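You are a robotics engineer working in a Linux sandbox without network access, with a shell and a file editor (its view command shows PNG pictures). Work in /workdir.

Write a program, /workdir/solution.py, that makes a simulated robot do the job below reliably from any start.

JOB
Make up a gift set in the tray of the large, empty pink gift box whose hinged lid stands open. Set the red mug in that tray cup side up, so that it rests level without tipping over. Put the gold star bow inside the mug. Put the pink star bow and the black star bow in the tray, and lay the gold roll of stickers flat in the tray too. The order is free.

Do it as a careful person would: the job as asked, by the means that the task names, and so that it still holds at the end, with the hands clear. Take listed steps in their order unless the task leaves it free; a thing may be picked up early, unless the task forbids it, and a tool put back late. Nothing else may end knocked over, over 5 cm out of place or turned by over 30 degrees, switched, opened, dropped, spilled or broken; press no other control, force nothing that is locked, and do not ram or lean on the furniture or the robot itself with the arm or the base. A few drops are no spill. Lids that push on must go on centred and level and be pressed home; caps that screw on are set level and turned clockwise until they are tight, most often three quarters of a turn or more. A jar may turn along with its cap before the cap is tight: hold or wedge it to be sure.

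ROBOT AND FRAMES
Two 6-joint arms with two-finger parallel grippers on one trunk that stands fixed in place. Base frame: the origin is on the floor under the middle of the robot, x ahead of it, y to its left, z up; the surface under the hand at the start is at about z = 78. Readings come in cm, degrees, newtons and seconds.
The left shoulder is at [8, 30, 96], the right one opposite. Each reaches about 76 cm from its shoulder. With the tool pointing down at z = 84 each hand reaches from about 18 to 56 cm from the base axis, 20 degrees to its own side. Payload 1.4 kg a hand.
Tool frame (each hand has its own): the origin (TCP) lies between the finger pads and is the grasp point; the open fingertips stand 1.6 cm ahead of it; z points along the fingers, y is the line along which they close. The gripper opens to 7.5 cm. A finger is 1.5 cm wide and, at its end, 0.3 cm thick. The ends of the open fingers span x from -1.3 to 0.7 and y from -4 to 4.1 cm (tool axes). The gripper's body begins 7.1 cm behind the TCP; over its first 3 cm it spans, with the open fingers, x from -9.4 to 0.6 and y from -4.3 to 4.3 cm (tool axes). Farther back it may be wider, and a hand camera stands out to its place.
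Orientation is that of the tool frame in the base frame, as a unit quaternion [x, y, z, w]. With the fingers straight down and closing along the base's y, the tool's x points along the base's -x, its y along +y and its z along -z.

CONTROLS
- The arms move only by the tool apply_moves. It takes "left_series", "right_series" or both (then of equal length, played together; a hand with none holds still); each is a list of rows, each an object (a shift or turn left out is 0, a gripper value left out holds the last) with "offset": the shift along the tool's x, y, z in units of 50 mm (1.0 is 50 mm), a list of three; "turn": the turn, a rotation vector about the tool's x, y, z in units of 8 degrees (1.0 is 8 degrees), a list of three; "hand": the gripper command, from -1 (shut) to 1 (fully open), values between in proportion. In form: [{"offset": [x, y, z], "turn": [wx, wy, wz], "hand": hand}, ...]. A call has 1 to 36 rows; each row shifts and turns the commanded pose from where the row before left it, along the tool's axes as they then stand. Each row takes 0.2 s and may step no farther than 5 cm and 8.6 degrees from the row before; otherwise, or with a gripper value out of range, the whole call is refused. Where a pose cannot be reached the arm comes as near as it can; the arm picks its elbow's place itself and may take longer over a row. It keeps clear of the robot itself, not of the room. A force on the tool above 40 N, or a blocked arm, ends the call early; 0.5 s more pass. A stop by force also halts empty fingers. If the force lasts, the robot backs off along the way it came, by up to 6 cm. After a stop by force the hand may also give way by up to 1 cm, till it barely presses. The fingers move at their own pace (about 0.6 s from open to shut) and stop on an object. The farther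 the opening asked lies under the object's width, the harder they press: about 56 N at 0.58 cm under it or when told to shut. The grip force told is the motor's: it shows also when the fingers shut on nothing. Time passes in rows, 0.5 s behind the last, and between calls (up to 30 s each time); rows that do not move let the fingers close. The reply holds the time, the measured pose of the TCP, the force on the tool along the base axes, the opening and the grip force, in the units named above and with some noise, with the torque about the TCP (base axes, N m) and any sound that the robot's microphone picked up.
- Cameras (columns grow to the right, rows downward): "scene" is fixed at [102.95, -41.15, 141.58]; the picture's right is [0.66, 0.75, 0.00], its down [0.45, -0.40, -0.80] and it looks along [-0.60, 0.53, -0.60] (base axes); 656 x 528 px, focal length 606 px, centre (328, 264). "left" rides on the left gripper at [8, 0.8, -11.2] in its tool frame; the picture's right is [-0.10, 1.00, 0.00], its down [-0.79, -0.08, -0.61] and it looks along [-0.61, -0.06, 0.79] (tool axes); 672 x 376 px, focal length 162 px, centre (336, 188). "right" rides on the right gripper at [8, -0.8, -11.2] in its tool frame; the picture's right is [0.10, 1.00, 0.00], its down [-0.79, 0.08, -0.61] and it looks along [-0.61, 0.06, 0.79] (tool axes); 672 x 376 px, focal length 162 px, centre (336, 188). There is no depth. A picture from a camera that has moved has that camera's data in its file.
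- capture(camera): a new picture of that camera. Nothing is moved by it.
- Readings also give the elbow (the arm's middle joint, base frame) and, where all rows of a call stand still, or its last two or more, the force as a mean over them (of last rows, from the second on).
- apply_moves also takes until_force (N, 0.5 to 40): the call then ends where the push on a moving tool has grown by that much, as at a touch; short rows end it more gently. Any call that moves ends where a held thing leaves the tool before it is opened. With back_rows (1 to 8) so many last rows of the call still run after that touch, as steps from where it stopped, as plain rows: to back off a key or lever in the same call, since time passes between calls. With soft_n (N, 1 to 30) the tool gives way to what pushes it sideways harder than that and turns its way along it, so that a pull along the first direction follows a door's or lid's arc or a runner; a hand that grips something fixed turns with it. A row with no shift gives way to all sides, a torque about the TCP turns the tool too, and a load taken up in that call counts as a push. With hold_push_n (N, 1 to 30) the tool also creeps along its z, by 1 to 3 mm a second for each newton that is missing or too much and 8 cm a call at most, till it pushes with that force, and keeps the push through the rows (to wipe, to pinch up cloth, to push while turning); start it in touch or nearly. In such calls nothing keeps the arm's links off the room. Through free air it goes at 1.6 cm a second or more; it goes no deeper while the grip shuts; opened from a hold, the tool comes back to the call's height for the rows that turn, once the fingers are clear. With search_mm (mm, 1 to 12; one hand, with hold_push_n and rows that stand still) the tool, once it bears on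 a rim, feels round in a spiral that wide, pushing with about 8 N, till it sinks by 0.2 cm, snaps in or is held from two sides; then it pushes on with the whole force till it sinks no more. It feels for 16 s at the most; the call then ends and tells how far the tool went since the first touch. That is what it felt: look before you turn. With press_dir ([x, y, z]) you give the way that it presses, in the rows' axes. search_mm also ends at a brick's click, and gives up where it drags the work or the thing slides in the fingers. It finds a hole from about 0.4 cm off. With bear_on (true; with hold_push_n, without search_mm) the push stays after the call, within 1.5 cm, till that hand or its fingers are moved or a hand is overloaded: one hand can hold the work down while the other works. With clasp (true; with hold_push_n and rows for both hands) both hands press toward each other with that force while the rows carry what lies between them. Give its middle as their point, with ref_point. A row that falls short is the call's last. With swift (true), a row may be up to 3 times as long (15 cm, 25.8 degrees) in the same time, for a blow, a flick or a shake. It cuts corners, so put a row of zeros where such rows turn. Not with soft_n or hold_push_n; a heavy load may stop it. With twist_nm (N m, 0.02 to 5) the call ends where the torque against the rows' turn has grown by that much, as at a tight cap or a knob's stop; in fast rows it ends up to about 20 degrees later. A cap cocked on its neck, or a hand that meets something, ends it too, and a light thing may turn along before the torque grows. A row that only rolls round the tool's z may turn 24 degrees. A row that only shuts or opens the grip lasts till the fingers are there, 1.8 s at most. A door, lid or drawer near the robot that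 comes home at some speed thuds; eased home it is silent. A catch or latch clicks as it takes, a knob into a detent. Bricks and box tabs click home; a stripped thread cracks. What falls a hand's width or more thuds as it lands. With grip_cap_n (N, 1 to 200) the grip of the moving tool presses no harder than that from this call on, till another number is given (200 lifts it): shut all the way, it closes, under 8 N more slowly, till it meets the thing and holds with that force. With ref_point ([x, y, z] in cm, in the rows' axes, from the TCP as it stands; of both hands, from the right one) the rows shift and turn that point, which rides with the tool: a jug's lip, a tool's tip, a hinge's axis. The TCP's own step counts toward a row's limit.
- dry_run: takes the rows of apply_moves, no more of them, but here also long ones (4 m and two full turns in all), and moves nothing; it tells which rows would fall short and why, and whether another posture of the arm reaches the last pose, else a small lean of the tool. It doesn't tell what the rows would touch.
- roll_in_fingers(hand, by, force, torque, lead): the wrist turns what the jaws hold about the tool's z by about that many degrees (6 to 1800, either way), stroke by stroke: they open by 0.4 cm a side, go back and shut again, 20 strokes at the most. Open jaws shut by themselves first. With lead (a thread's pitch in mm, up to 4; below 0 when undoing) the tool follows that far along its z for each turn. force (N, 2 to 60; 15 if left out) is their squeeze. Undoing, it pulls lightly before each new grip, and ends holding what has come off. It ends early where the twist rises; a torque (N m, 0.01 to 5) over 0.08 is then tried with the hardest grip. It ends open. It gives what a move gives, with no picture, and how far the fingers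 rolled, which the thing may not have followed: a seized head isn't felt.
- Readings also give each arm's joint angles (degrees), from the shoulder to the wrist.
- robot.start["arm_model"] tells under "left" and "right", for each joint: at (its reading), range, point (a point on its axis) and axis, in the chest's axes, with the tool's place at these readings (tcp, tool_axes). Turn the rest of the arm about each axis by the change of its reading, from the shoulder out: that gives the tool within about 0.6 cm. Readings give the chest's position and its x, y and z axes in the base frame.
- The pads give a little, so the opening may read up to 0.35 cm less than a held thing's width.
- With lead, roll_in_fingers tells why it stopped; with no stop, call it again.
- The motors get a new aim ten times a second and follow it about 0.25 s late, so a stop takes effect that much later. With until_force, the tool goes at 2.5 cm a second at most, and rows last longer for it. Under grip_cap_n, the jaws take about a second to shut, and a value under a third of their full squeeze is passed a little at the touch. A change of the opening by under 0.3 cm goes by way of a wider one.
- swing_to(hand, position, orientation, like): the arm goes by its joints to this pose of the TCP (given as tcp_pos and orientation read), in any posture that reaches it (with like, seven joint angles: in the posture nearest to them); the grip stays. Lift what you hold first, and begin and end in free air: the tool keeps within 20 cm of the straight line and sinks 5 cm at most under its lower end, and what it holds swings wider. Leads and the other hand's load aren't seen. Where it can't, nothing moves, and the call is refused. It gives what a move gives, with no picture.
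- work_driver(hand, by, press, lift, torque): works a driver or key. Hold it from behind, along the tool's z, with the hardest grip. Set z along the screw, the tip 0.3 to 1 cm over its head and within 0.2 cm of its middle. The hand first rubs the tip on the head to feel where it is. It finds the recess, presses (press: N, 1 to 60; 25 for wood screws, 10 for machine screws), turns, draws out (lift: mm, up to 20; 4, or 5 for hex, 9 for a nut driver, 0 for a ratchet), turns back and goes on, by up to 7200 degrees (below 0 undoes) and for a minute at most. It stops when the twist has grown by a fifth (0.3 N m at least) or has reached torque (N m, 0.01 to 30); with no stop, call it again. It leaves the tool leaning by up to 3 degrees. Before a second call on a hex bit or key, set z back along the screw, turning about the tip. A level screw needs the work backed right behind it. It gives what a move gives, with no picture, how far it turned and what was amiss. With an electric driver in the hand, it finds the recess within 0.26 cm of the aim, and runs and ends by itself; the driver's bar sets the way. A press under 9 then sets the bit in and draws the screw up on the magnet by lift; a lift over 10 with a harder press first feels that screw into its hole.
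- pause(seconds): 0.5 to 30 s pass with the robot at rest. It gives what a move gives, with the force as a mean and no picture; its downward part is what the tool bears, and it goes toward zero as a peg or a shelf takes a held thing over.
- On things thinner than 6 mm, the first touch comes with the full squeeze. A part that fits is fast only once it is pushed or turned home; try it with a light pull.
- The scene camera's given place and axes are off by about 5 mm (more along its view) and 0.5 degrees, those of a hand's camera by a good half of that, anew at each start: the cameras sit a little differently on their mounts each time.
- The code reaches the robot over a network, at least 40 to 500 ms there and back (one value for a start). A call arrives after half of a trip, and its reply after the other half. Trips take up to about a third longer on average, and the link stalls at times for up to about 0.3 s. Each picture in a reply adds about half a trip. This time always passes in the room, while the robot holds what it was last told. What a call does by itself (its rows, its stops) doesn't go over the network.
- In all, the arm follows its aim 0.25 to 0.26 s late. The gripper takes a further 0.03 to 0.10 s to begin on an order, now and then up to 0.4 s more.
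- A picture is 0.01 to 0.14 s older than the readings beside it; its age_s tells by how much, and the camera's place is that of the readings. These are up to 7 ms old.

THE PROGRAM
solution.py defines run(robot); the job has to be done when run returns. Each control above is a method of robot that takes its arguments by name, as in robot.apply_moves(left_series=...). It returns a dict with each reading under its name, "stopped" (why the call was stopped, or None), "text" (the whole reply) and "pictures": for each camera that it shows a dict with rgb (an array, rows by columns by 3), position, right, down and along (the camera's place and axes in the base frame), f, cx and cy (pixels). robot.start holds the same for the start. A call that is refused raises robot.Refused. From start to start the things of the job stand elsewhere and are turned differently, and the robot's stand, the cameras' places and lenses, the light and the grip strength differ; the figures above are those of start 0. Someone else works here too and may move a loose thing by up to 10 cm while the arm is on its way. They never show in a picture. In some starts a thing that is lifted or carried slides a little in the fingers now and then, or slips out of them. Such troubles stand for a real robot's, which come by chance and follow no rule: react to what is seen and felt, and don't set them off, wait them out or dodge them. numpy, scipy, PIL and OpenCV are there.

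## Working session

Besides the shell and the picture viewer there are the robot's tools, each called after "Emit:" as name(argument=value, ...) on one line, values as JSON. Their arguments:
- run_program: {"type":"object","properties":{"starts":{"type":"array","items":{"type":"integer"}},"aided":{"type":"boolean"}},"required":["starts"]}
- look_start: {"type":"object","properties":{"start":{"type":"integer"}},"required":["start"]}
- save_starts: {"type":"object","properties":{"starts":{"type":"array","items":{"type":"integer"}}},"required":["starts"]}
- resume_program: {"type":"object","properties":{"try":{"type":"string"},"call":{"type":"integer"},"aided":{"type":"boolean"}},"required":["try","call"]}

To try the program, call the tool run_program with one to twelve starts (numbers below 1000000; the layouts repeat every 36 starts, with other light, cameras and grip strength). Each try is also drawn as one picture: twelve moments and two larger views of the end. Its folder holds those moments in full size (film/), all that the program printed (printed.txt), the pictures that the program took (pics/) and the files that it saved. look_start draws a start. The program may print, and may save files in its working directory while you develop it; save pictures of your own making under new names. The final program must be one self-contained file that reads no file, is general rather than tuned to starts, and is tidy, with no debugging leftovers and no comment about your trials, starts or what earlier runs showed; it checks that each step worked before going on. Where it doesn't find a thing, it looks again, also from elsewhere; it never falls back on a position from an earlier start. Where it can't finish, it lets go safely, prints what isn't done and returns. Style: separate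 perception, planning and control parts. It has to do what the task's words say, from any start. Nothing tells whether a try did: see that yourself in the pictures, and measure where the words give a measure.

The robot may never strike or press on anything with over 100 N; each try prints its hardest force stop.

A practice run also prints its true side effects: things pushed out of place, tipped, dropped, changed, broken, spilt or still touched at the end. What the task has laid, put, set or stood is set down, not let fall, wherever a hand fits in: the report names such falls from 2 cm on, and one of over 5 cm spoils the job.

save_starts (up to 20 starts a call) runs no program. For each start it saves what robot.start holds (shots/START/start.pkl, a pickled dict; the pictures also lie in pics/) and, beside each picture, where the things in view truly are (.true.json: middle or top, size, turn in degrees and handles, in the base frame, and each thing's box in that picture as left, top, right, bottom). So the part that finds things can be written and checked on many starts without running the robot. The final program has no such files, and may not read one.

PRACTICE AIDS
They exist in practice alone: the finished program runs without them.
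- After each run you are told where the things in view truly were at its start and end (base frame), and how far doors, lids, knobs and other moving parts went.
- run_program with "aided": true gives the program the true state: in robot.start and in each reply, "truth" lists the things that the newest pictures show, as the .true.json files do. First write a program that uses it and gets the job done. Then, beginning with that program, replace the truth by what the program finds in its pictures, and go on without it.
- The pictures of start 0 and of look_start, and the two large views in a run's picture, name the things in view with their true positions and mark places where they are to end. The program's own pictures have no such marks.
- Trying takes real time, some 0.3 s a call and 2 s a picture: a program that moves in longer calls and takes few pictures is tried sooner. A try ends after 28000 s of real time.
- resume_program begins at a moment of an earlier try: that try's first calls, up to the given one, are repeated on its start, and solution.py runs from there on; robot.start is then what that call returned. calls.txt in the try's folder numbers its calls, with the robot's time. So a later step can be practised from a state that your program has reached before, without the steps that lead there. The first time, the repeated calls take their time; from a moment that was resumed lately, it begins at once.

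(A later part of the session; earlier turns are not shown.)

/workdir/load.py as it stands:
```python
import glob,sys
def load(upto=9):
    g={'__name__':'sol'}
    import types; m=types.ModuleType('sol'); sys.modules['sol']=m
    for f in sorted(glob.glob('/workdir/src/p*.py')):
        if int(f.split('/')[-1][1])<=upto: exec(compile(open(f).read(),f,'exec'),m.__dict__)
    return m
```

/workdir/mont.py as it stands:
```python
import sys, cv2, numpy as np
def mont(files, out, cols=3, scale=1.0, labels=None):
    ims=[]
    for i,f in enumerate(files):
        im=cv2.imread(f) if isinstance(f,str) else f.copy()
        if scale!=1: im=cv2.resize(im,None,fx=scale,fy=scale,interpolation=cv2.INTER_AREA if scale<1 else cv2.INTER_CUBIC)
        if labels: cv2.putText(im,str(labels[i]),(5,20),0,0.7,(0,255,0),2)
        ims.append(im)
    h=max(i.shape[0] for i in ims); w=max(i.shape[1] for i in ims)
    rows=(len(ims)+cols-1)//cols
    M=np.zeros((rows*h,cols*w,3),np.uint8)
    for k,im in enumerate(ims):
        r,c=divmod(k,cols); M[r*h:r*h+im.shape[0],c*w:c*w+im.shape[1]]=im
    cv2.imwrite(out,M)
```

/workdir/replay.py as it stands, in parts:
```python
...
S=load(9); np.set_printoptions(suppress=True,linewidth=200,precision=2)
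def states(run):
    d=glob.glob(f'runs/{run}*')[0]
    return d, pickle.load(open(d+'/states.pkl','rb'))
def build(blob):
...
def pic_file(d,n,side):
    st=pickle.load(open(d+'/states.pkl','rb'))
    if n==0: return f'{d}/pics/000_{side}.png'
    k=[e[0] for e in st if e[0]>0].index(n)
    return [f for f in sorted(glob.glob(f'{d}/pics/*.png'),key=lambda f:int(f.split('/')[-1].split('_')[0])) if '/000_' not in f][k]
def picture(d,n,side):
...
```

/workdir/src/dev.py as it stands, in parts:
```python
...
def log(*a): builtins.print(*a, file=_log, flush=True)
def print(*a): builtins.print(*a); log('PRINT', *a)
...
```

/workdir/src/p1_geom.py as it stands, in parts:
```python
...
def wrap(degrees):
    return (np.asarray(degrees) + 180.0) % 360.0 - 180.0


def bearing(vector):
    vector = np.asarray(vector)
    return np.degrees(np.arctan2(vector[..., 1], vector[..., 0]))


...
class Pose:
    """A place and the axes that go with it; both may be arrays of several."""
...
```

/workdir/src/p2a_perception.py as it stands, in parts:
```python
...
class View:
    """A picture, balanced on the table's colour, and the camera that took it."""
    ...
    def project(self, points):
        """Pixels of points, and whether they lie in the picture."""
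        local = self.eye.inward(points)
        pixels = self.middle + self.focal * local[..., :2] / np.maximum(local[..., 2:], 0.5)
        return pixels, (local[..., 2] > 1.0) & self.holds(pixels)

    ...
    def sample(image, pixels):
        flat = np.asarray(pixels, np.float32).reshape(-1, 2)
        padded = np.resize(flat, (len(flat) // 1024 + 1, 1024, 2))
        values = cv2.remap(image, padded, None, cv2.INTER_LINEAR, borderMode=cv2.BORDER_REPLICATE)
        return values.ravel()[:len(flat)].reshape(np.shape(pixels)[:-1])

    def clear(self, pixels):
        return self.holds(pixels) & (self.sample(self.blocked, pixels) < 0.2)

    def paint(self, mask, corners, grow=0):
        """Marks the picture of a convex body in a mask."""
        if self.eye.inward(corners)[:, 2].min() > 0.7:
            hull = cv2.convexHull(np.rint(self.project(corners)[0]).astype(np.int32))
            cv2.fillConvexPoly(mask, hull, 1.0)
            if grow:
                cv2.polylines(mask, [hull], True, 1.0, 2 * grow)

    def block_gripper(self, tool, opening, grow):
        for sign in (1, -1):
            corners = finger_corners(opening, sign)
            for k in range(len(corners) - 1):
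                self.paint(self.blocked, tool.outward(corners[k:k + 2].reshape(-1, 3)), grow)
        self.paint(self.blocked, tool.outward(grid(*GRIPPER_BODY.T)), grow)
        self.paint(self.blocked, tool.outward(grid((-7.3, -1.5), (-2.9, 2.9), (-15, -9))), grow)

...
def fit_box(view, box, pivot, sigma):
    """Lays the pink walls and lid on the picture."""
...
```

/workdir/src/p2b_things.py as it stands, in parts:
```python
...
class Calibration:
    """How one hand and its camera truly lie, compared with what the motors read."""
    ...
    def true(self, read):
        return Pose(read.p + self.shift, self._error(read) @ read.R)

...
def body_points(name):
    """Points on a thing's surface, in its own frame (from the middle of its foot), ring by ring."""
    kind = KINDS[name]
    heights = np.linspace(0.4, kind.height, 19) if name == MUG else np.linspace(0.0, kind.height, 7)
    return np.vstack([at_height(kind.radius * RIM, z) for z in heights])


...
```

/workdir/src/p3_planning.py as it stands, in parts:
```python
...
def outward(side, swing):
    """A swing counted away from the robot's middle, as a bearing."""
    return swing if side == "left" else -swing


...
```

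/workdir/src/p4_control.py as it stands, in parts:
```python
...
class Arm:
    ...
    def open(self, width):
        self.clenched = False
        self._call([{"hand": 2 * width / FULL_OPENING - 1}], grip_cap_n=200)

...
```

View /workdir/v/a.png

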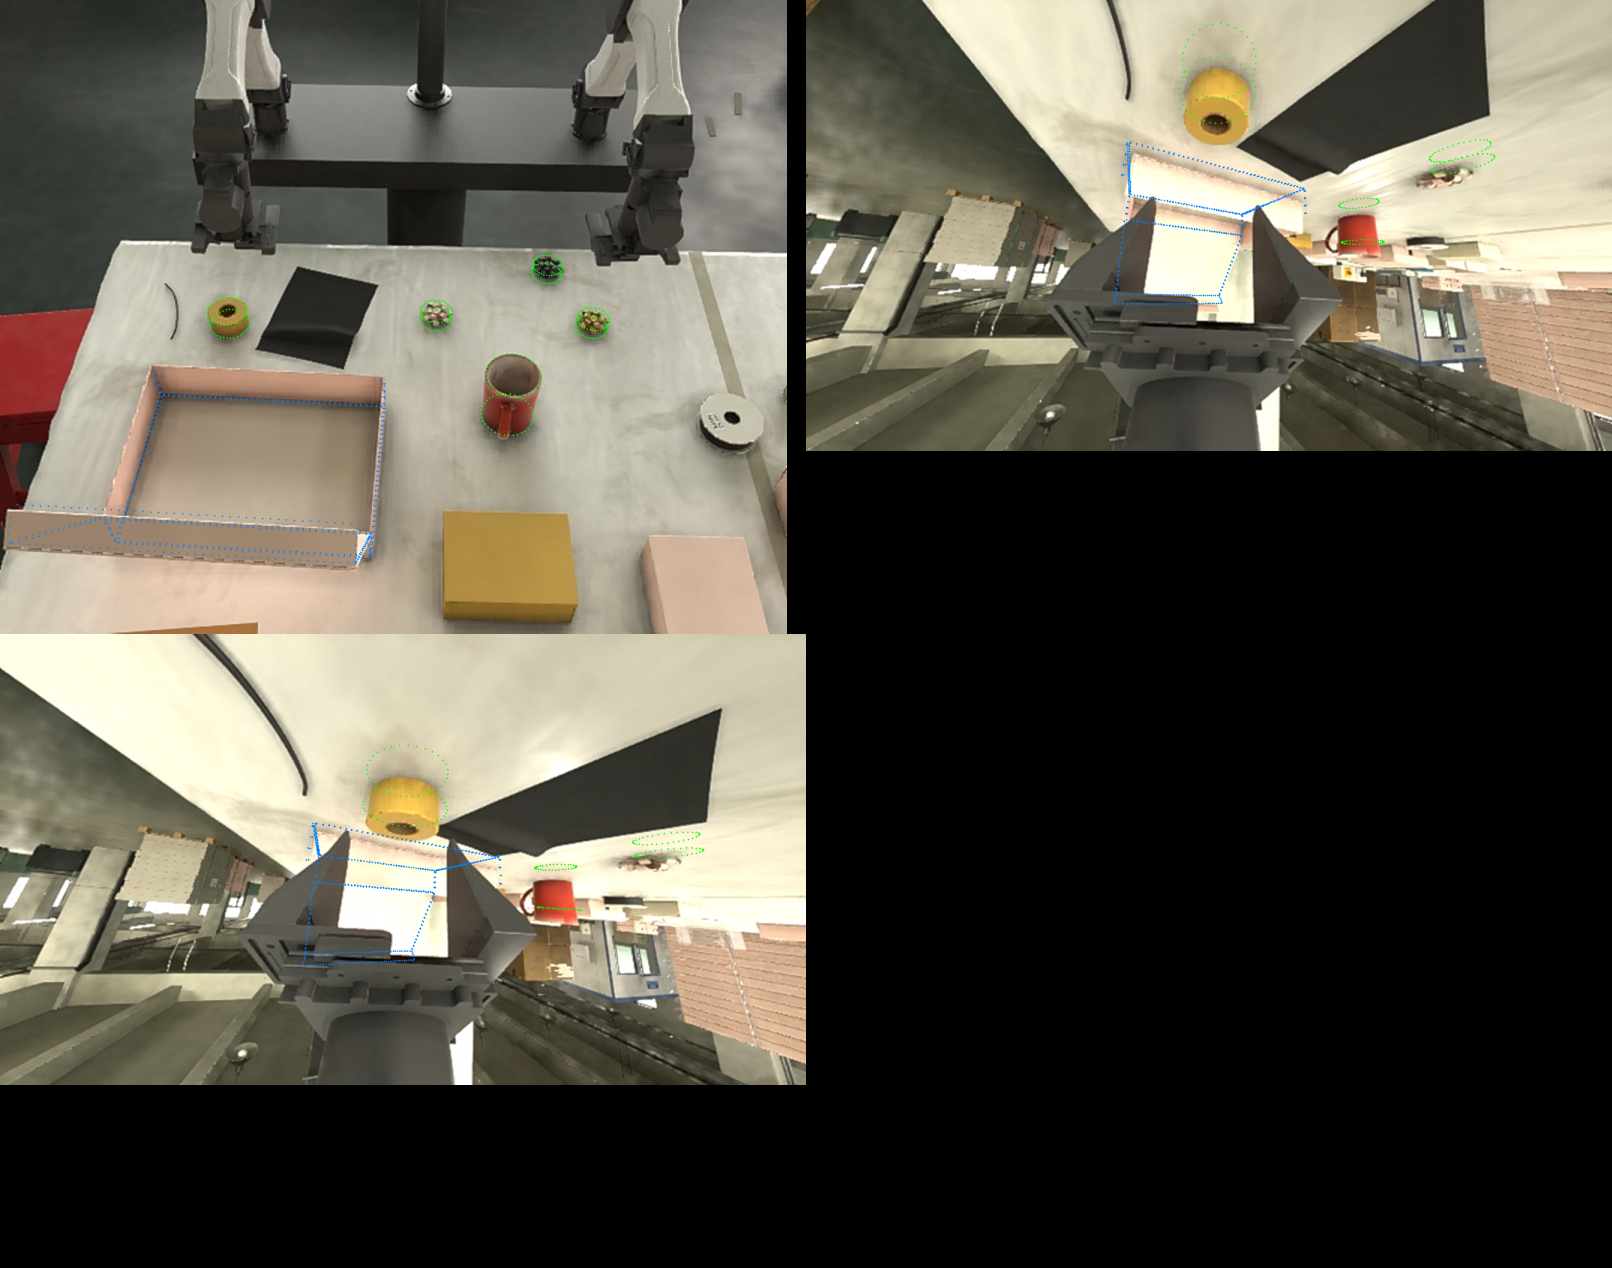

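```bash
cd /workdir && cat > t_box.py <<'E'
from replay import *
import sys
for d in sorted(glob.glob('runs/0[12][0-9]_*')):
    if int(d[5:8])<16: continue
    try: st=pickle.load(open(d+'/states.pkl','rb'))
    except Exception: continue
    b=None
    for e in st:
        t=[t for t in (e[4] or []) if t['name']=='large magnetic gift box']
        if t: b=t[0]; break
    W,A,g=build(st[0][3]); W2,A2,_=build(st[-1][3])
    lk=[l for l in open(d+'/log.txt') if l.startswith('LOOK [') and 'scene' not in l]
    ok={s:(sum(f'{s} True' in l for l in lk),sum(f'] {s} ' in l for l in lk)) for s in ('left','right')}
    if b: print(d[5:], (W.box.p[:2]-b['centre'][:2]).round(2), round(float(S.wrap(S.bearing(W.box.R[:,0])-b['yaw']-90)),2), 'end', (W2.box.p-W.box.p)[:2].round(1), ok, [A2[s].calibration.shift.round(1) for s in A2])
E
python t_box.py
```

```text
016_start17 [ 0.43 -0.03] 0.36 end [0. 0.] {'left': (11, 11), 'right': (18, 19)} [array([ 0.3, -0.5,  0.5]), array([ 0.5,  0.1, -0.6])]
016_start19 [-0.54  0.19] 0.16 end [0. 0.] {'left': (1, 2), 'right': (16, 24)} [array([-0.9,  0.8, -0.2]), array([-0.5,  0.3, -0.4])]
016_start21 [-0.9 -0.3] 0.03 end [0. 0.] {'left': (12, 16), 'right': (18, 22)} [array([-1.1, -0.3, -0.1]), array([-1.7,  0.4,  1.3])]
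016_start3 [ 0.32 -0.39] -0.17 end [0. 0.] {'left': (7, 12), 'right': (12, 15)} [array([ 0.6, -0.2, -0.4]), array([ 0.4, -0.8, -0.7])]
016_start4 [-0.49  0.68] -0.13 end [0. 0.] {'left': (4, 8), 'right': (23, 30)} [array([-0.1,  1.6, -0.7]), array([-0.5,  1.2, -0.4])]
016_start9 [ 0.59 -0.64] -0.23 end [0. 0.] {'left': (11, 11), 'right': (17, 20)} [array([ 1. ,  0.3, -1.7]), array([ 0.7, -0.5, -0.5])]
017_start14 [-0.27  0.36] 0.13 end [0. 0.] {'left': (3, 13), 'right': (15, 19)} [array([-0.2,  0.6, -0.6]), array([-0.1,  0.2, -1.3])]
017_start16 [1.42 1.26] 0.05 end [0. 0.] {'left': (14, 16), 'right': (12, 13)} [array([ 1.8,  1.5, -0.5]), array([1.2, 1.3, 0.4])]
017_start21 [-0.9 -0.3] 0.03 end [0. 0.] {'left': (10, 11), 'right': (17, 21)} [array([-1.1, -0.4, -0. ]), array([-1.7,  0.2,  1.4])]
017_start3 [ 0.32 -0.39] -0.17 end [0. 0.] {'left': (9, 11), 'right': (14, 20)} [array([ 0.3, -0.5,  0. ]), array([ 0.8, -0.7, -0.8])]
017_start30 [-0.22  0.61] 0.04 end [0. 0.] {'left': (11, 11), 'right': (18, 22)} [array([-0.3,  0.1, -0.6]), array([ 0.5, -0.2, -2.8])]
017_start4 [-0.49  0.68] -0.13 end [0. 0.] {'left': (7, 10), 'right': (20, 27)} [array([-0.4,  1.2, -0.9]), array([-0.4,  1.5, -0.5])]
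018_start41 [0.97 1.08] 0.21 end [0. 0.] {'left': (10, 11), 'right': (12, 14)} [array([0.8, 0.6, 0.2]), array([0.9, 1.2, 0.1])]
018_start42 [ 0.27 -0.86] 0.31 end [0. 0.] {'left': (12, 13), 'right': (11, 20)} [array([-0.4, -2.2,  0.4]), array([ 0.3, -0.7,  1.5])]
018_start46 [0.43 0.48] 0.11 end [0. 0.] {'left': (14, 14), 'right': (12, 14)} [array([ 0.6,  0.5, -0.4]), array([ 0.5, -0.3, -0.9])]
018_start47 [ 0.77 -0.85] -0.13 end [0. 0.] {'left': (12, 12), 'right': (8, 16)} [array([ 0.7, -0.9, -0.6]), array([ 0.7, -0.8, -0.1])]
018_start49 [ 0.23 -1.04] 0.05 end [0. 0.] {'left': (15, 18), 'right': (15, 17)} [array([ 0.4, -0.6, -1. ]), array([-0.2, -0.7,  0.6])]
018_start54 [ 0.94 -0.82] -0.04 end [0. 0.] {'left': (36, 42), 'right': (36, 43)} [array([ 0.9, -1.1, -0. ]), array([ 0.9, -0.8,  0. ])]
018_start56 [1.04 0.88] -0.04 end [0. 0.] {'left': (1, 1), 'right': (22, 24)} [array([1.2, 1. , 0. ]), array([1. , 0.8, 0. ])]
018_start58 [-0.15  0.9 ] 0.24 end [0. 0.] {'left': (13, 13), 'right': (10, 13)} [array([-0.2,  1.1, -0.5]), array([-0.8,  1.1,  0.8])]
019_start54 [ 0.94 -0.82] -0.04 end [0. 0.] {'left': (12, 12), 'right': (13, 15)} [array([ 1. , -1. , -0.4]), array([ 0.8, -0.7, -0. ])]
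019_start59 [-0.45 -0.15] 0.06 end [0. 0.] {'left': (12, 17), 'right': (13, 13)} [array([-0.5, -0.3,  0.1]), array([-0.6,  0.1,  0.5])]
019_start60 [0.3  0.28] -0.16 end [0. 0.] {'left': (14, 16), 'right': (12, 13)} [array([ 0.6,  0.4, -1.3]), array([0.2, 0.7, 0.5])]
019_start61 [ 0.2  -1.02] -0.53 end [0. 0.] {'left': (12, 16), 'right': (9, 17)} [array([ 0. , -1.1, -0.1]), array([ 0.3, -1.2, -1.7])]
019_start62 [-0.24  1.43] -0.84 end [0. 0.] {'left': (17, 20), 'right': (13, 13)} [array([-0.5,  1.4,  0.9]), array([-0.3,  1.2, -0.3])]
019_start63 [-0.36 -0.21] 0.34 end [0. 0.] {'left': (12, 12), 'right': (11, 15)} [array([-0.1, -0. , -0.7]), array([-0.2, -1. , -0.8])]
020_start64 [ 0.32 -0.  ] 0.32 end [0. 0.] {'left': (18, 18), 'right': (10, 10)} [array([ 0.5,  0.3, -1.2]), array([ 0.4, -0.1, -0.3])]
020_start65 [0.5  0.49] 0.21 end [0. 0.] {'left': (12, 12), 'right': (11, 13)} [array([-0. ,  0. ,  0.5]), array([0.3, 0.5, 0.6])]
020_start67 [-0.67 -0.93] -0.84 end [0. 0.] {'left': (15, 18), 'right': (10, 10)} [array([-0.5, -0.7, -0.6]), array([-0.7, -0.4,  0. ])]
020_start68 [0.49 1.36] 0.51 end [0. 0.] {'left': (16, 16), 'right': (10, 16)} [array([ 0. ,  1.4, -0.1]), array([ 0.6,  1.1, -0.3])]
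020_start69 [-0.4  -0.79] -0.33 end [0. 0.] {'left': (13, 16), 'right': (12, 14)} [array([ 0.1,  0.1, -2.2]), array([-0.6, -0.5,  0.4])]
020_start70 [1.04 0.82] -0.13 end [0. 0.] {'left': (11, 11), 'right': (9, 14)} [array([0.6, 0.1, 1. ]), array([0.5, 0.8, 0.9])]
020_start71 [-0.16  0.14] 0.03 end [0. 0.] {'left': (12, 12), 'right': (10, 13)} [array([-0.4, -0.5,  0.5]), array([-0.3, -0.3,  0.4])]
020_start75 [1.27 0.08] -0.01 end [0. 0.] {'left': (17, 19), 'right': (16, 19)} [array([ 1.2, -0.4, -0.1]), array([ 1.7, -0.3, -0.6])]
020_start81 [-1.65 -0.19] 0.08 end [0. 0.] {'left': (9, 18), 'right': (5, 41)} [array([-2. ,  0.8, -1.7]), array([-2.2,  0.2, -0.9])]
020_start87 [-0.92  0.97] -0.15 end [0. 0.] {'left': (1, 1), 'right': (21, 25)} [array([-0.5,  1. , -0.2]), array([-0.7,  1.1, -0.9])]
```

```bash
cd /workdir && cat load.py; cat > calset.py <<'E'
# collects all hand looks of runs >= 016 into calset.pkl: picture file, box, read pose, opening, calibration before, best known calibration
from replay import *
out=[]
for d in sorted(glob.glob('runs/0[12][0-9]_*')):
    if int(d[5:8])<16: continue
    st=pickle.load(open(d+'/states.pkl','rb'))
    pics=[f for f in sorted(glob.glob(f'{d}/pics/*.png'),key=lambda f:int(f.split('/')[-1].split('_')[0])) if '/000_' not in f]
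    later=[e for e in st if e[0]>0]
    for e in st:
        if e[1]=='scene': continue
        f=f'{d}/pics/000_{e[1]}.png' if e[0]==0 else pics[[x[0] for x in later].index(e[0])]
        b,a=pickle.loads(e[2]),pickle.loads(e[3])
        out.append(dict(run=d[5:],n=e[0],side=e[1],file=f,box=a['box'],before=b['arms'][e[1]],after=a['arms'][e[1]],held=a['held'],grip=a['grip'],things=b['things'],truth=e[4]))
pickle.dump(out,open('calset.pkl','wb')); print(len(out))
E
python calset.py
cat > t_cal.py <<'E'
from replay import *
import multiprocessing as mp, copy
D=pickle.load(open('calset.pkl','rb')); P=lambda d: S.Pose(d['p'],d['R'])
def setup(e):
    c=json.load(open(e['file'][:-4]+'.json')); c['rgb']=np.array(Image.open(e['file']).convert('RGB'))
    a,b=e['after'],e['before']; cal=S.Calibration(e['side'],P(a['mount']),b['twist'].copy(),b['shift'].copy(),b['known'])
    v=S.View(c); read=P(a['read']); tool=cal.true(read); v.eye=tool@cal.mount; v.block_gripper(tool,a['opening'],2 if a['fitted'] else 6)
    if e['held'] and e['grip']: v.paint(v.blocked,(tool@P(e['grip'])).outward(S.body_points(e['held'])),6)
    return c,v,cal,read,tool
def one(k):
    e=D[k]; c,v,cal,read,tool=setup(e); box=P(e['box'])
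    sigma=(1.0,1.0,1.0,0.5,0.5,0.4) if cal.known else (3.0,3.0,3.0,1.0,1.0,0.6)
    fit=S.fit_box(v,box,tool.p,sigma)
    px,seen=v.project(box.outward(S.BOX_EDGES)); seen&=v.clear(px)
    sat=(v.sample(np.float32(c['rgb'].min(-1)>235),px[seen]).mean(), v.sample(np.float32(c['rgb'][...,0]>250),px[seen]).mean()) if seen.any() else (0,0)
    return k,fit.share,fit.count,int(seen.sum()),sat,fit.motion,fit.spread
if __name__=='__main__':
    with mp.Pool(2) as p: R=p.map(one,range(len(D)),chunksize=8)
    pickle.dump(R,open(sys.argv[1],'wb'))
    print(sum(r[1]>=.65 and r[2]>=70 for r in R),len(R))
E
export OMP_NUM_THREADS=1 OPENBLAS_NUM_THREADS=1; time python t_cal.py cal0.pkl
```

```text
import glob,sys
def load(upto=9):
    g={'__name__':'sol'}
    import types; m=types.ModuleType('sol'); sys.modules['sol']=m
    for f in sorted(glob.glob('/workdir/src/p*.py')):
        if int(f.split('/')[-1][1])<=upto: exec(compile(open(f).read(),f,'exec'),m.__dict__)
    return m
1164
927 1164
real	3m20.747s
user	5m35.203s
sys	0m43.202s
```

```bash
cd /workdir && cat > t_cal2.py <<'E'
from t_cal import *
from mont import mont
import cv2
R=pickle.load(open(sys.argv[1],'rb'))
F=[r for r in R if not (r[1]>=.65 and r[2]>=70)]
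import collections
print(len(F),'failed; with >=250 box points seen:',sum(r[3]>=250 for r in F))
G=[r for r in F if r[3]>=250]
print(collections.Counter(D[r[0]]['run']+D[r[0]]['side'][0] for r in G))
rng=np.random.default_rng(int(sys.argv[2])); seen=set(); ims=[]; lab=[]
for i in rng.permutation(len(G)):
    r=G[i]; e=D[r[0]]; key=e['run']+e['side']
    if key in seen: continue
    seen.add(key); ims.append(e['file']); lab.append(f"{r[0]} {e['run']} {e['n']} sh{r[1]:.2f} n{r[2]} sat{r[4][1]:.2f}")
    if len(ims)==15: break
mont(ims,'v/a.png',3,0.75,lab)
E
python t_cal2.py cal0.pkl 0
```

```text
237 failed; with >=250 box points seen: 82
Counter({'020_start81r': 32, '017_start14l': 10, '020_start81l': 8, '016_start3l': 5, '016_start21l': 4, '017_start30r': 3, '017_start14r': 2, '017_start3l': 2, '018_start49r': 2, '018_start54l': 2, '019_start63r': 2, '016_start19r': 1, '016_start4l': 1, '017_start21l': 1, '017_start4l': 1, '018_start41l': 1, '018_start42r': 1, '019_start59l': 1, '019_start60l': 1, '019_start60r': 1, '019_start61r': 1})
```

View /workdir/v/a.png

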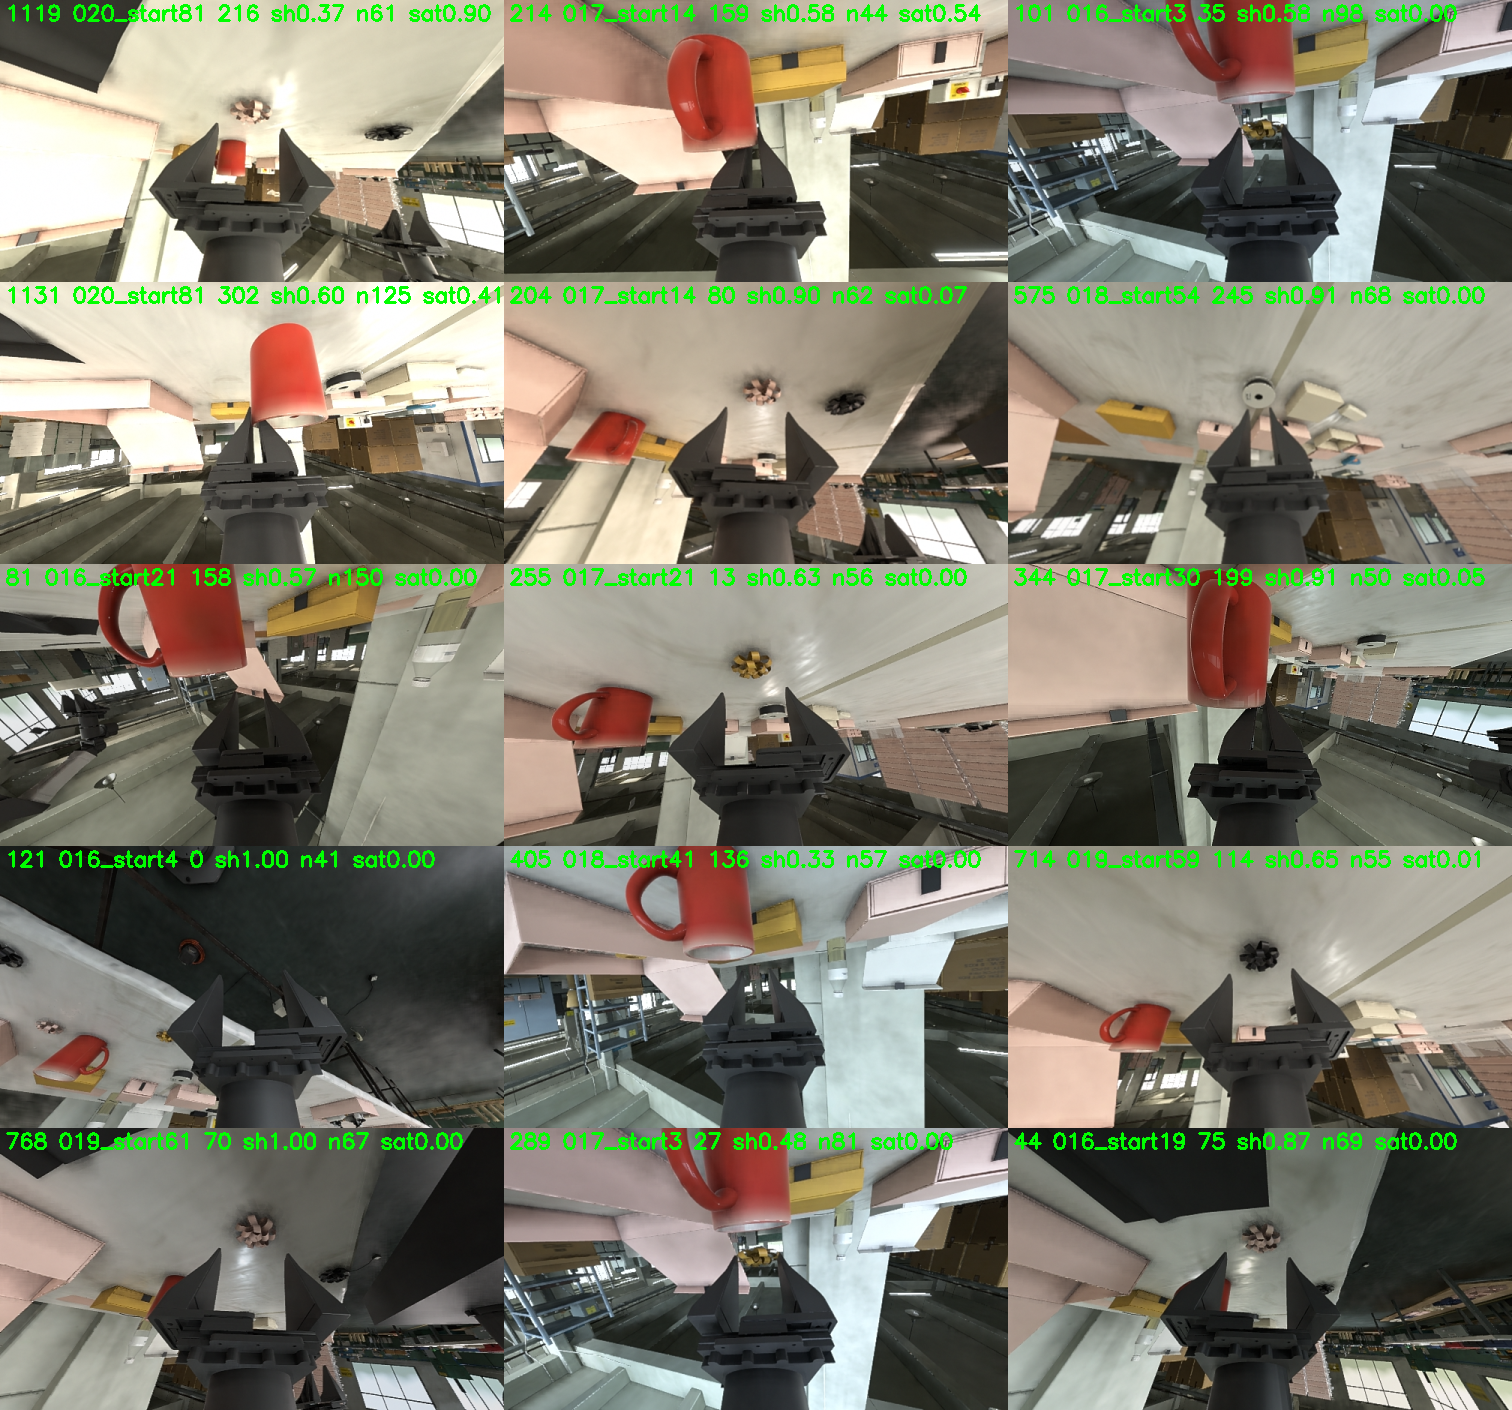

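Emit:
save_starts(starts=[100,101,102,103,104,105,106,107,108,109,110,111,112,113,114,115,116,117,118,119])

```text
shots/100: start.pkl, pics/000_scene.true.json, pics/000_right.true.json, pics/000_left.true.json
shots/101: start.pkl, pics/000_scene.true.json, pics/000_right.true.json, pics/000_left.true.json
shots/102: start.pkl, pics/000_scene.true.json, pics/000_right.true.json, pics/000_left.true.json
shots/103: start.pkl, pics/000_scene.true.json, pics/000_right.true.json, pics/000_left.true.json
shots/104: start.pkl, pics/000_scene.true.json, pics/000_right.true.json, pics/000_left.true.json
shots/105: start.pkl, pics/000_scene.true.json, pics/000_right.true.json, pics/000_left.true.json
shots/106: start.pkl, pics/000_scene.true.json, pics/000_right.true.json, pics/000_left.true.json
shots/107: start.pkl, pics/000_scene.true.json, pics/000_right.true.json, pics/000_left.true.json
shots/108: start.pkl, pics/000_scene.true.json, pics/000_right.true.json, pics/000_left.true.json
shots/109: start.pkl, pics/000_scene.true.json, pics/000_right.true.json, pics/000_left.true.json
shots/110: start.pkl, pics/000_scene.true.json, pics/000_right.true.json, pics/000_left.true.json
shots/111: start.pkl, pics/000_scene.true.json, pics/000_right.true.json, pics/000_left.true.json
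shots/112: start.pkl, pics/000_scene.true.json, pics/000_right.true.json, pics/000_left.true.json
shots/113: start.pkl, pics/000_scene.true.json, pics/000_right.true.json, pics/000_left.true.json
shots/114: start.pkl, pics/000_scene.true.json, pics/000_right.true.json, pics/000_left.true.json
shots/115: start.pkl, pics/000_scene.true.json, pics/000_right.true.json, pics/000_left.true.json
shots/116: start.pkl, pics/000_scene.true.json, pics/000_right.true.json, pics/000_left.true.json
shots/117: start.pkl, pics/000_scene.true.json, pics/000_right.true.json, pics/000_left.true.json
shots/118: start.pkl, pics/000_scene.true.json, pics/000_right.true.json, pics/000_left.true.json
shots/119: start.pkl, pics/000_scene.true.json, pics/000_right.true.json, pics/000_left.true.json
```

```bash
cd /workdir && python - <<'E'
from t_cal import *
from mont import mont
import cv2
ks=[k for k,e in enumerate(D) if e['run']=='020_start81' and e['side']=='right' and e['n'] in (0,5,54,192)]
ims=[]
for k in ks:
    im=np.array(Image.open(D[k]['file']).convert('RGB')).astype(float)
    ims.append(np.uint8(im[...,::-1])); ims.append(np.uint8(np.clip((im[...,::-1]-200)*255/55,0,255)))
mont(ims,'v/a.png',2,1.0)
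E
```

```text
(no output)
```

View /workdir/v/a.png

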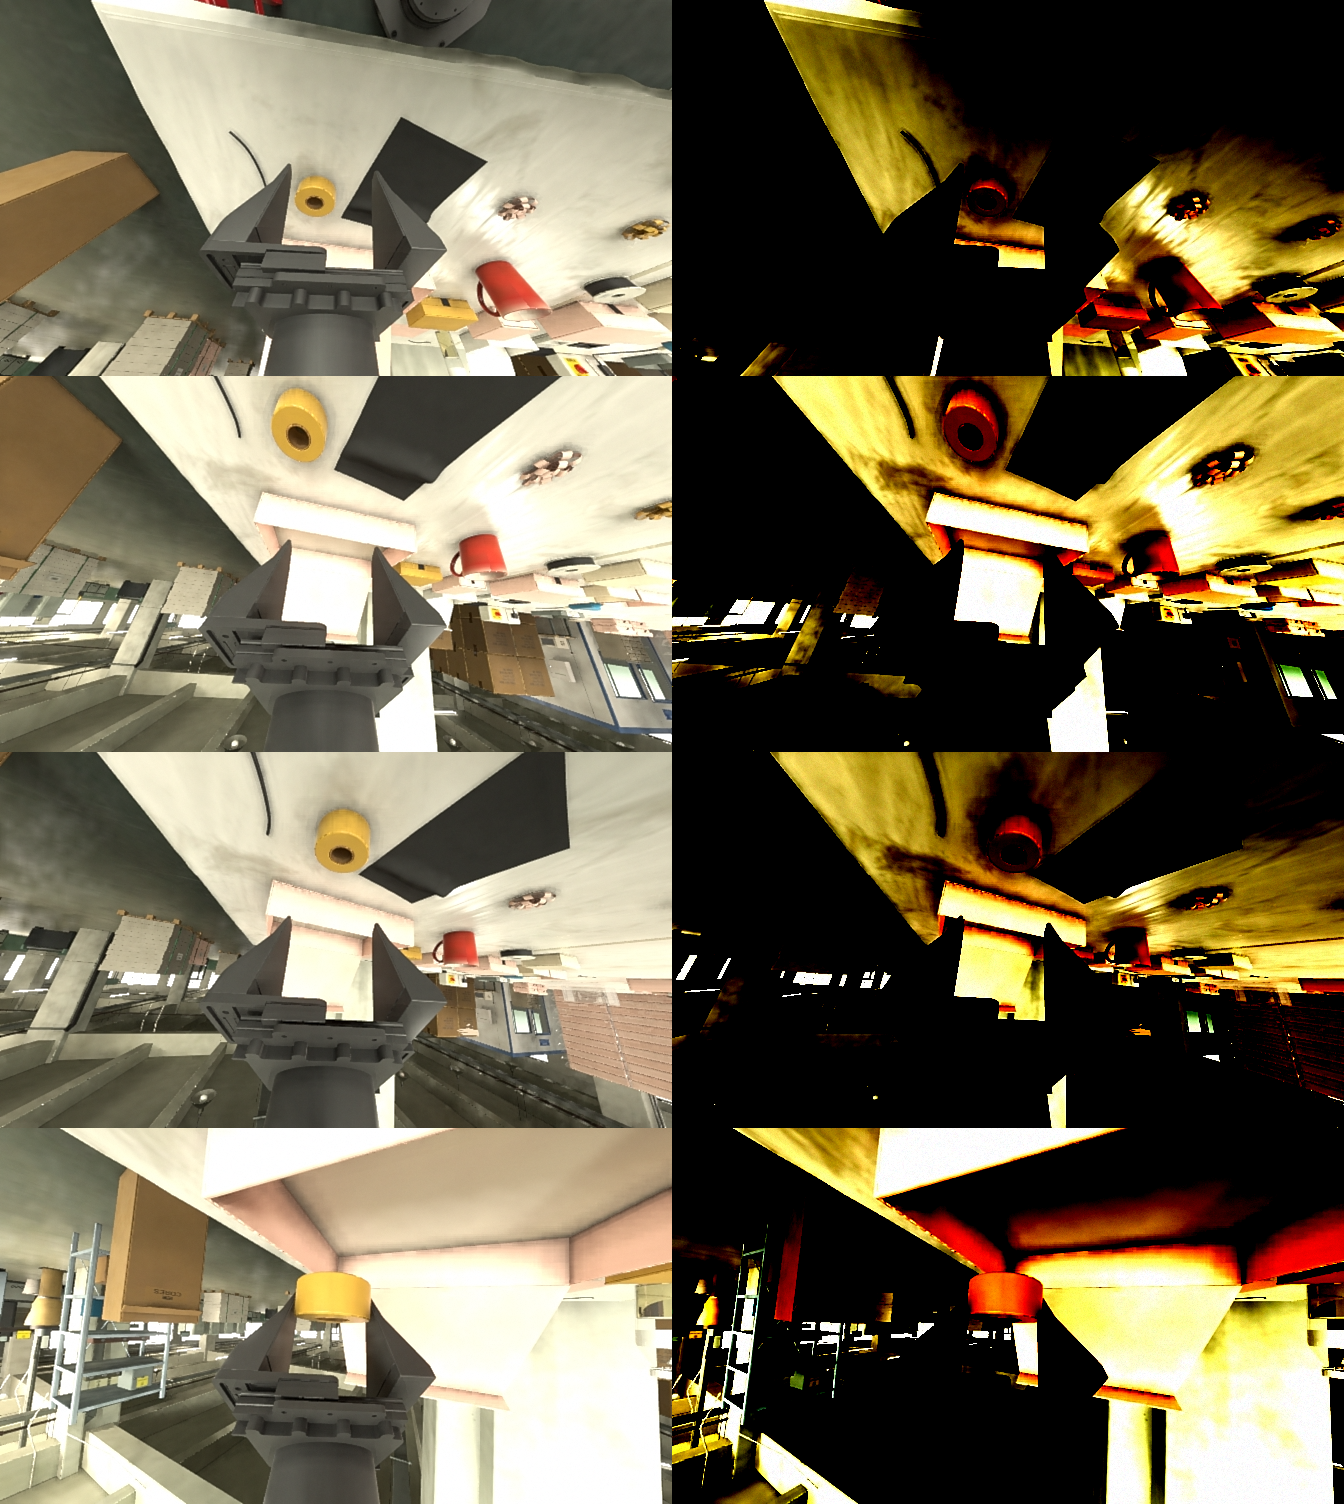

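Emit:
save_starts(starts=[120,121,122,123,124,125,126,127,128,129,130,131,132,133,134,135,136,137,138,139])

```text
shots/120: start.pkl, pics/000_scene.true.json, pics/000_right.true.json, pics/000_left.true.json
shots/121: start.pkl, pics/000_scene.true.json, pics/000_right.true.json, pics/000_left.true.json
shots/122: start.pkl, pics/000_scene.true.json, pics/000_right.true.json, pics/000_left.true.json
shots/123: start.pkl, pics/000_scene.true.json, pics/000_right.true.json, pics/000_left.true.json
shots/124: start.pkl, pics/000_scene.true.json, pics/000_right.true.json, pics/000_left.true.json
shots/125: start.pkl, pics/000_scene.true.json, pics/000_right.true.json, pics/000_left.true.json
shots/126: start.pkl, pics/000_scene.true.json, pics/000_right.true.json, pics/000_left.true.json
shots/127: start.pkl, pics/000_scene.true.json, pics/000_right.true.json, pics/000_left.true.json
shots/128: start.pkl, pics/000_scene.true.json, pics/000_right.true.json, pics/000_left.true.json
shots/129: start.pkl, pics/000_scene.true.json, pics/000_right.true.json, pics/000_left.true.json
shots/130: start.pkl, pics/000_scene.true.json, pics/000_right.true.json, pics/000_left.true.json
shots/131: start.pkl, pics/000_scene.true.json, pics/000_right.true.json, pics/000_left.true.json
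shots/132: start.pkl, pics/000_scene.true.json, pics/000_right.true.json, pics/000_left.true.json
shots/133: start.pkl, pics/000_scene.true.json, pics/000_right.true.json, pics/000_left.true.json
shots/134: start.pkl, pics/000_scene.true.json, pics/000_right.true.json, pics/000_left.true.json
shots/135: start.pkl, pics/000_scene.true.json, pics/000_right.true.json, pics/000_left.true.json
shots/136: start.pkl, pics/000_scene.true.json, pics/000_right.true.json, pics/000_left.true.json
shots/137: start.pkl, pics/000_scene.true.json, pics/000_right.true.json, pics/000_left.true.json
shots/138: start.pkl, pics/000_scene.true.json, pics/000_right.true.json, pics/000_left.true.json
shots/139: start.pkl, pics/000_scene.true.json, pics/000_right.true.json, pics/000_left.true.json
```

Emit:
save_starts(starts=[140,141,142,143,144,145,146,147,148,149,150,151,152,153,154,155,156,157,158,159])

```text
shots/140: start.pkl, pics/000_scene.true.json, pics/000_right.true.json, pics/000_left.true.json
shots/141: start.pkl, pics/000_scene.true.json, pics/000_right.true.json, pics/000_left.true.json
shots/142: start.pkl, pics/000_scene.true.json, pics/000_right.true.json, pics/000_left.true.json
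shots/143: start.pkl, pics/000_scene.true.json, pics/000_right.true.json, pics/000_left.true.json
shots/144: start.pkl, pics/000_scene.true.json, pics/000_right.true.json, pics/000_left.true.json
shots/145: start.pkl, pics/000_scene.true.json, pics/000_right.true.json, pics/000_left.true.json
shots/146: start.pkl, pics/000_scene.true.json, pics/000_right.true.json, pics/000_left.true.json
shots/147: start.pkl, pics/000_scene.true.json, pics/000_right.true.json, pics/000_left.true.json
shots/148: start.pkl, pics/000_scene.true.json, pics/000_right.true.json, pics/000_left.true.json
shots/149: start.pkl, pics/000_scene.true.json, pics/000_right.true.json, pics/000_left.true.json
shots/150: start.pkl, pics/000_scene.true.json, pics/000_right.true.json, pics/000_left.true.json
shots/151: start.pkl, pics/000_scene.true.json, pics/000_right.true.json, pics/000_left.true.json
shots/152: start.pkl, pics/000_scene.true.json, pics/000_right.true.json, pics/000_left.true.json
shots/153: start.pkl, pics/000_scene.true.json, pics/000_right.true.json, pics/000_left.true.json
shots/154: start.pkl, pics/000_scene.true.json, pics/000_right.true.json, pics/000_left.true.json
shots/155: start.pkl, pics/000_scene.true.json, pics/000_right.true.json, pics/000_left.true.json
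shots/156: start.pkl, pics/000_scene.true.json, pics/000_right.true.json, pics/000_left.true.json
shots/157: start.pkl, pics/000_scene.true.json, pics/000_right.true.json, pics/000_left.true.json
shots/158: start.pkl, pics/000_scene.true.json, pics/000_right.true.json, pics/000_left.true.json
shots/159: start.pkl, pics/000_scene.true.json, pics/000_right.true.json, pics/000_left.true.json
```

Emit:
save_starts(starts=[160,161,162,163,164,165,166,167,168,169,170,171,172,173,174,175,176,177,178,179])

```text
shots/160: start.pkl, pics/000_scene.true.json, pics/000_right.true.json, pics/000_left.true.json
shots/161: start.pkl, pics/000_scene.true.json, pics/000_right.true.json, pics/000_left.true.json
shots/162: start.pkl, pics/000_scene.true.json, pics/000_right.true.json, pics/000_left.true.json
shots/163: start.pkl, pics/000_scene.true.json, pics/000_right.true.json, pics/000_left.true.json
shots/164: start.pkl, pics/000_scene.true.json, pics/000_right.true.json, pics/000_left.true.json
shots/165: start.pkl, pics/000_scene.true.json, pics/000_right.true.json, pics/000_left.true.json
shots/166: start.pkl, pics/000_scene.true.json, pics/000_right.true.json, pics/000_left.true.json
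shots/167: start.pkl, pics/000_scene.true.json, pics/000_right.true.json, pics/000_left.true.json
shots/168: start.pkl, pics/000_scene.true.json, pics/000_right.true.json, pics/000_left.true.json
shots/169: start.pkl, pics/000_scene.true.json, pics/000_right.true.json, pics/000_left.true.json
shots/170: start.pkl, pics/000_scene.true.json, pics/000_right.true.json, pics/000_left.true.json
shots/171: start.pkl, pics/000_scene.true.json, pics/000_right.true.json, pics/000_left.true.json
shots/172: start.pkl, pics/000_scene.true.json, pics/000_right.true.json, pics/000_left.true.json
shots/173: start.pkl, pics/000_scene.true.json, pics/000_right.true.json, pics/000_left.true.json
shots/174: start.pkl, pics/000_scene.true.json, pics/000_right.true.json, pics/000_left.true.json
shots/175: start.pkl, pics/000_scene.true.json, pics/000_right.true.json, pics/000_left.true.json
shots/176: start.pkl, pics/000_scene.true.json, pics/000_right.true.json, pics/000_left.true.json
shots/177: start.pkl, pics/000_scene.true.json, pics/000_right.true.json, pics/000_left.true.json
shots/178: start.pkl, pics/000_scene.true.json, pics/000_right.true.json, pics/000_left.true.json
shots/179: start.pkl, pics/000_scene.true.json, pics/000_right.true.json, pics/000_left.true.json
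```

Emit:
save_starts(starts=[180,181,182,183,184,185,186,187,188,189,190,191,192,193,194,195,196,197,198,199])

```text
shots/180: start.pkl, pics/000_scene.true.json, pics/000_right.true.json, pics/000_left.true.json
shots/181: start.pkl, pics/000_scene.true.json, pics/000_right.true.json, pics/000_left.true.json
shots/182: start.pkl, pics/000_scene.true.json, pics/000_right.true.json, pics/000_left.true.json
shots/183: start.pkl, pics/000_scene.true.json, pics/000_right.true.json, pics/000_left.true.json
shots/184: start.pkl, pics/000_scene.true.json, pics/000_right.true.json, pics/000_left.true.json
shots/185: start.pkl, pics/000_scene.true.json, pics/000_right.true.json, pics/000_left.true.json
shots/186: start.pkl, pics/000_scene.true.json, pics/000_right.true.json, pics/000_left.true.json
shots/187: start.pkl, pics/000_scene.true.json, pics/000_right.true.json, pics/000_left.true.json
shots/188: start.pkl, pics/000_scene.true.json, pics/000_right.true.json, pics/000_left.true.json
shots/189: start.pkl, pics/000_scene.true.json, pics/000_right.true.json, pics/000_left.true.json
shots/190: start.pkl, pics/000_scene.true.json, pics/000_right.true.json, pics/000_left.true.json
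shots/191: start.pkl, pics/000_scene.true.json, pics/000_right.true.json, pics/000_left.true.json
shots/192: start.pkl, pics/000_scene.true.json, pics/000_right.true.json, pics/000_left.true.json
shots/193: start.pkl, pics/000_scene.true.json, pics/000_right.true.json, pics/000_left.true.json
shots/194: start.pkl, pics/000_scene.true.json, pics/000_right.true.json, pics/000_left.true.json
shots/195: start.pkl, pics/000_scene.true.json, pics/000_right.true.json, pics/000_left.true.json
shots/196: start.pkl, pics/000_scene.true.json, pics/000_right.true.json, pics/000_left.true.json
shots/197: start.pkl, pics/000_scene.true.json, pics/000_right.true.json, pics/000_left.true.json
shots/198: start.pkl, pics/000_scene.true.json, pics/000_right.true.json, pics/000_left.true.json
shots/199: start.pkl, pics/000_scene.true.json, pics/000_right.true.json, pics/000_left.true.json
```

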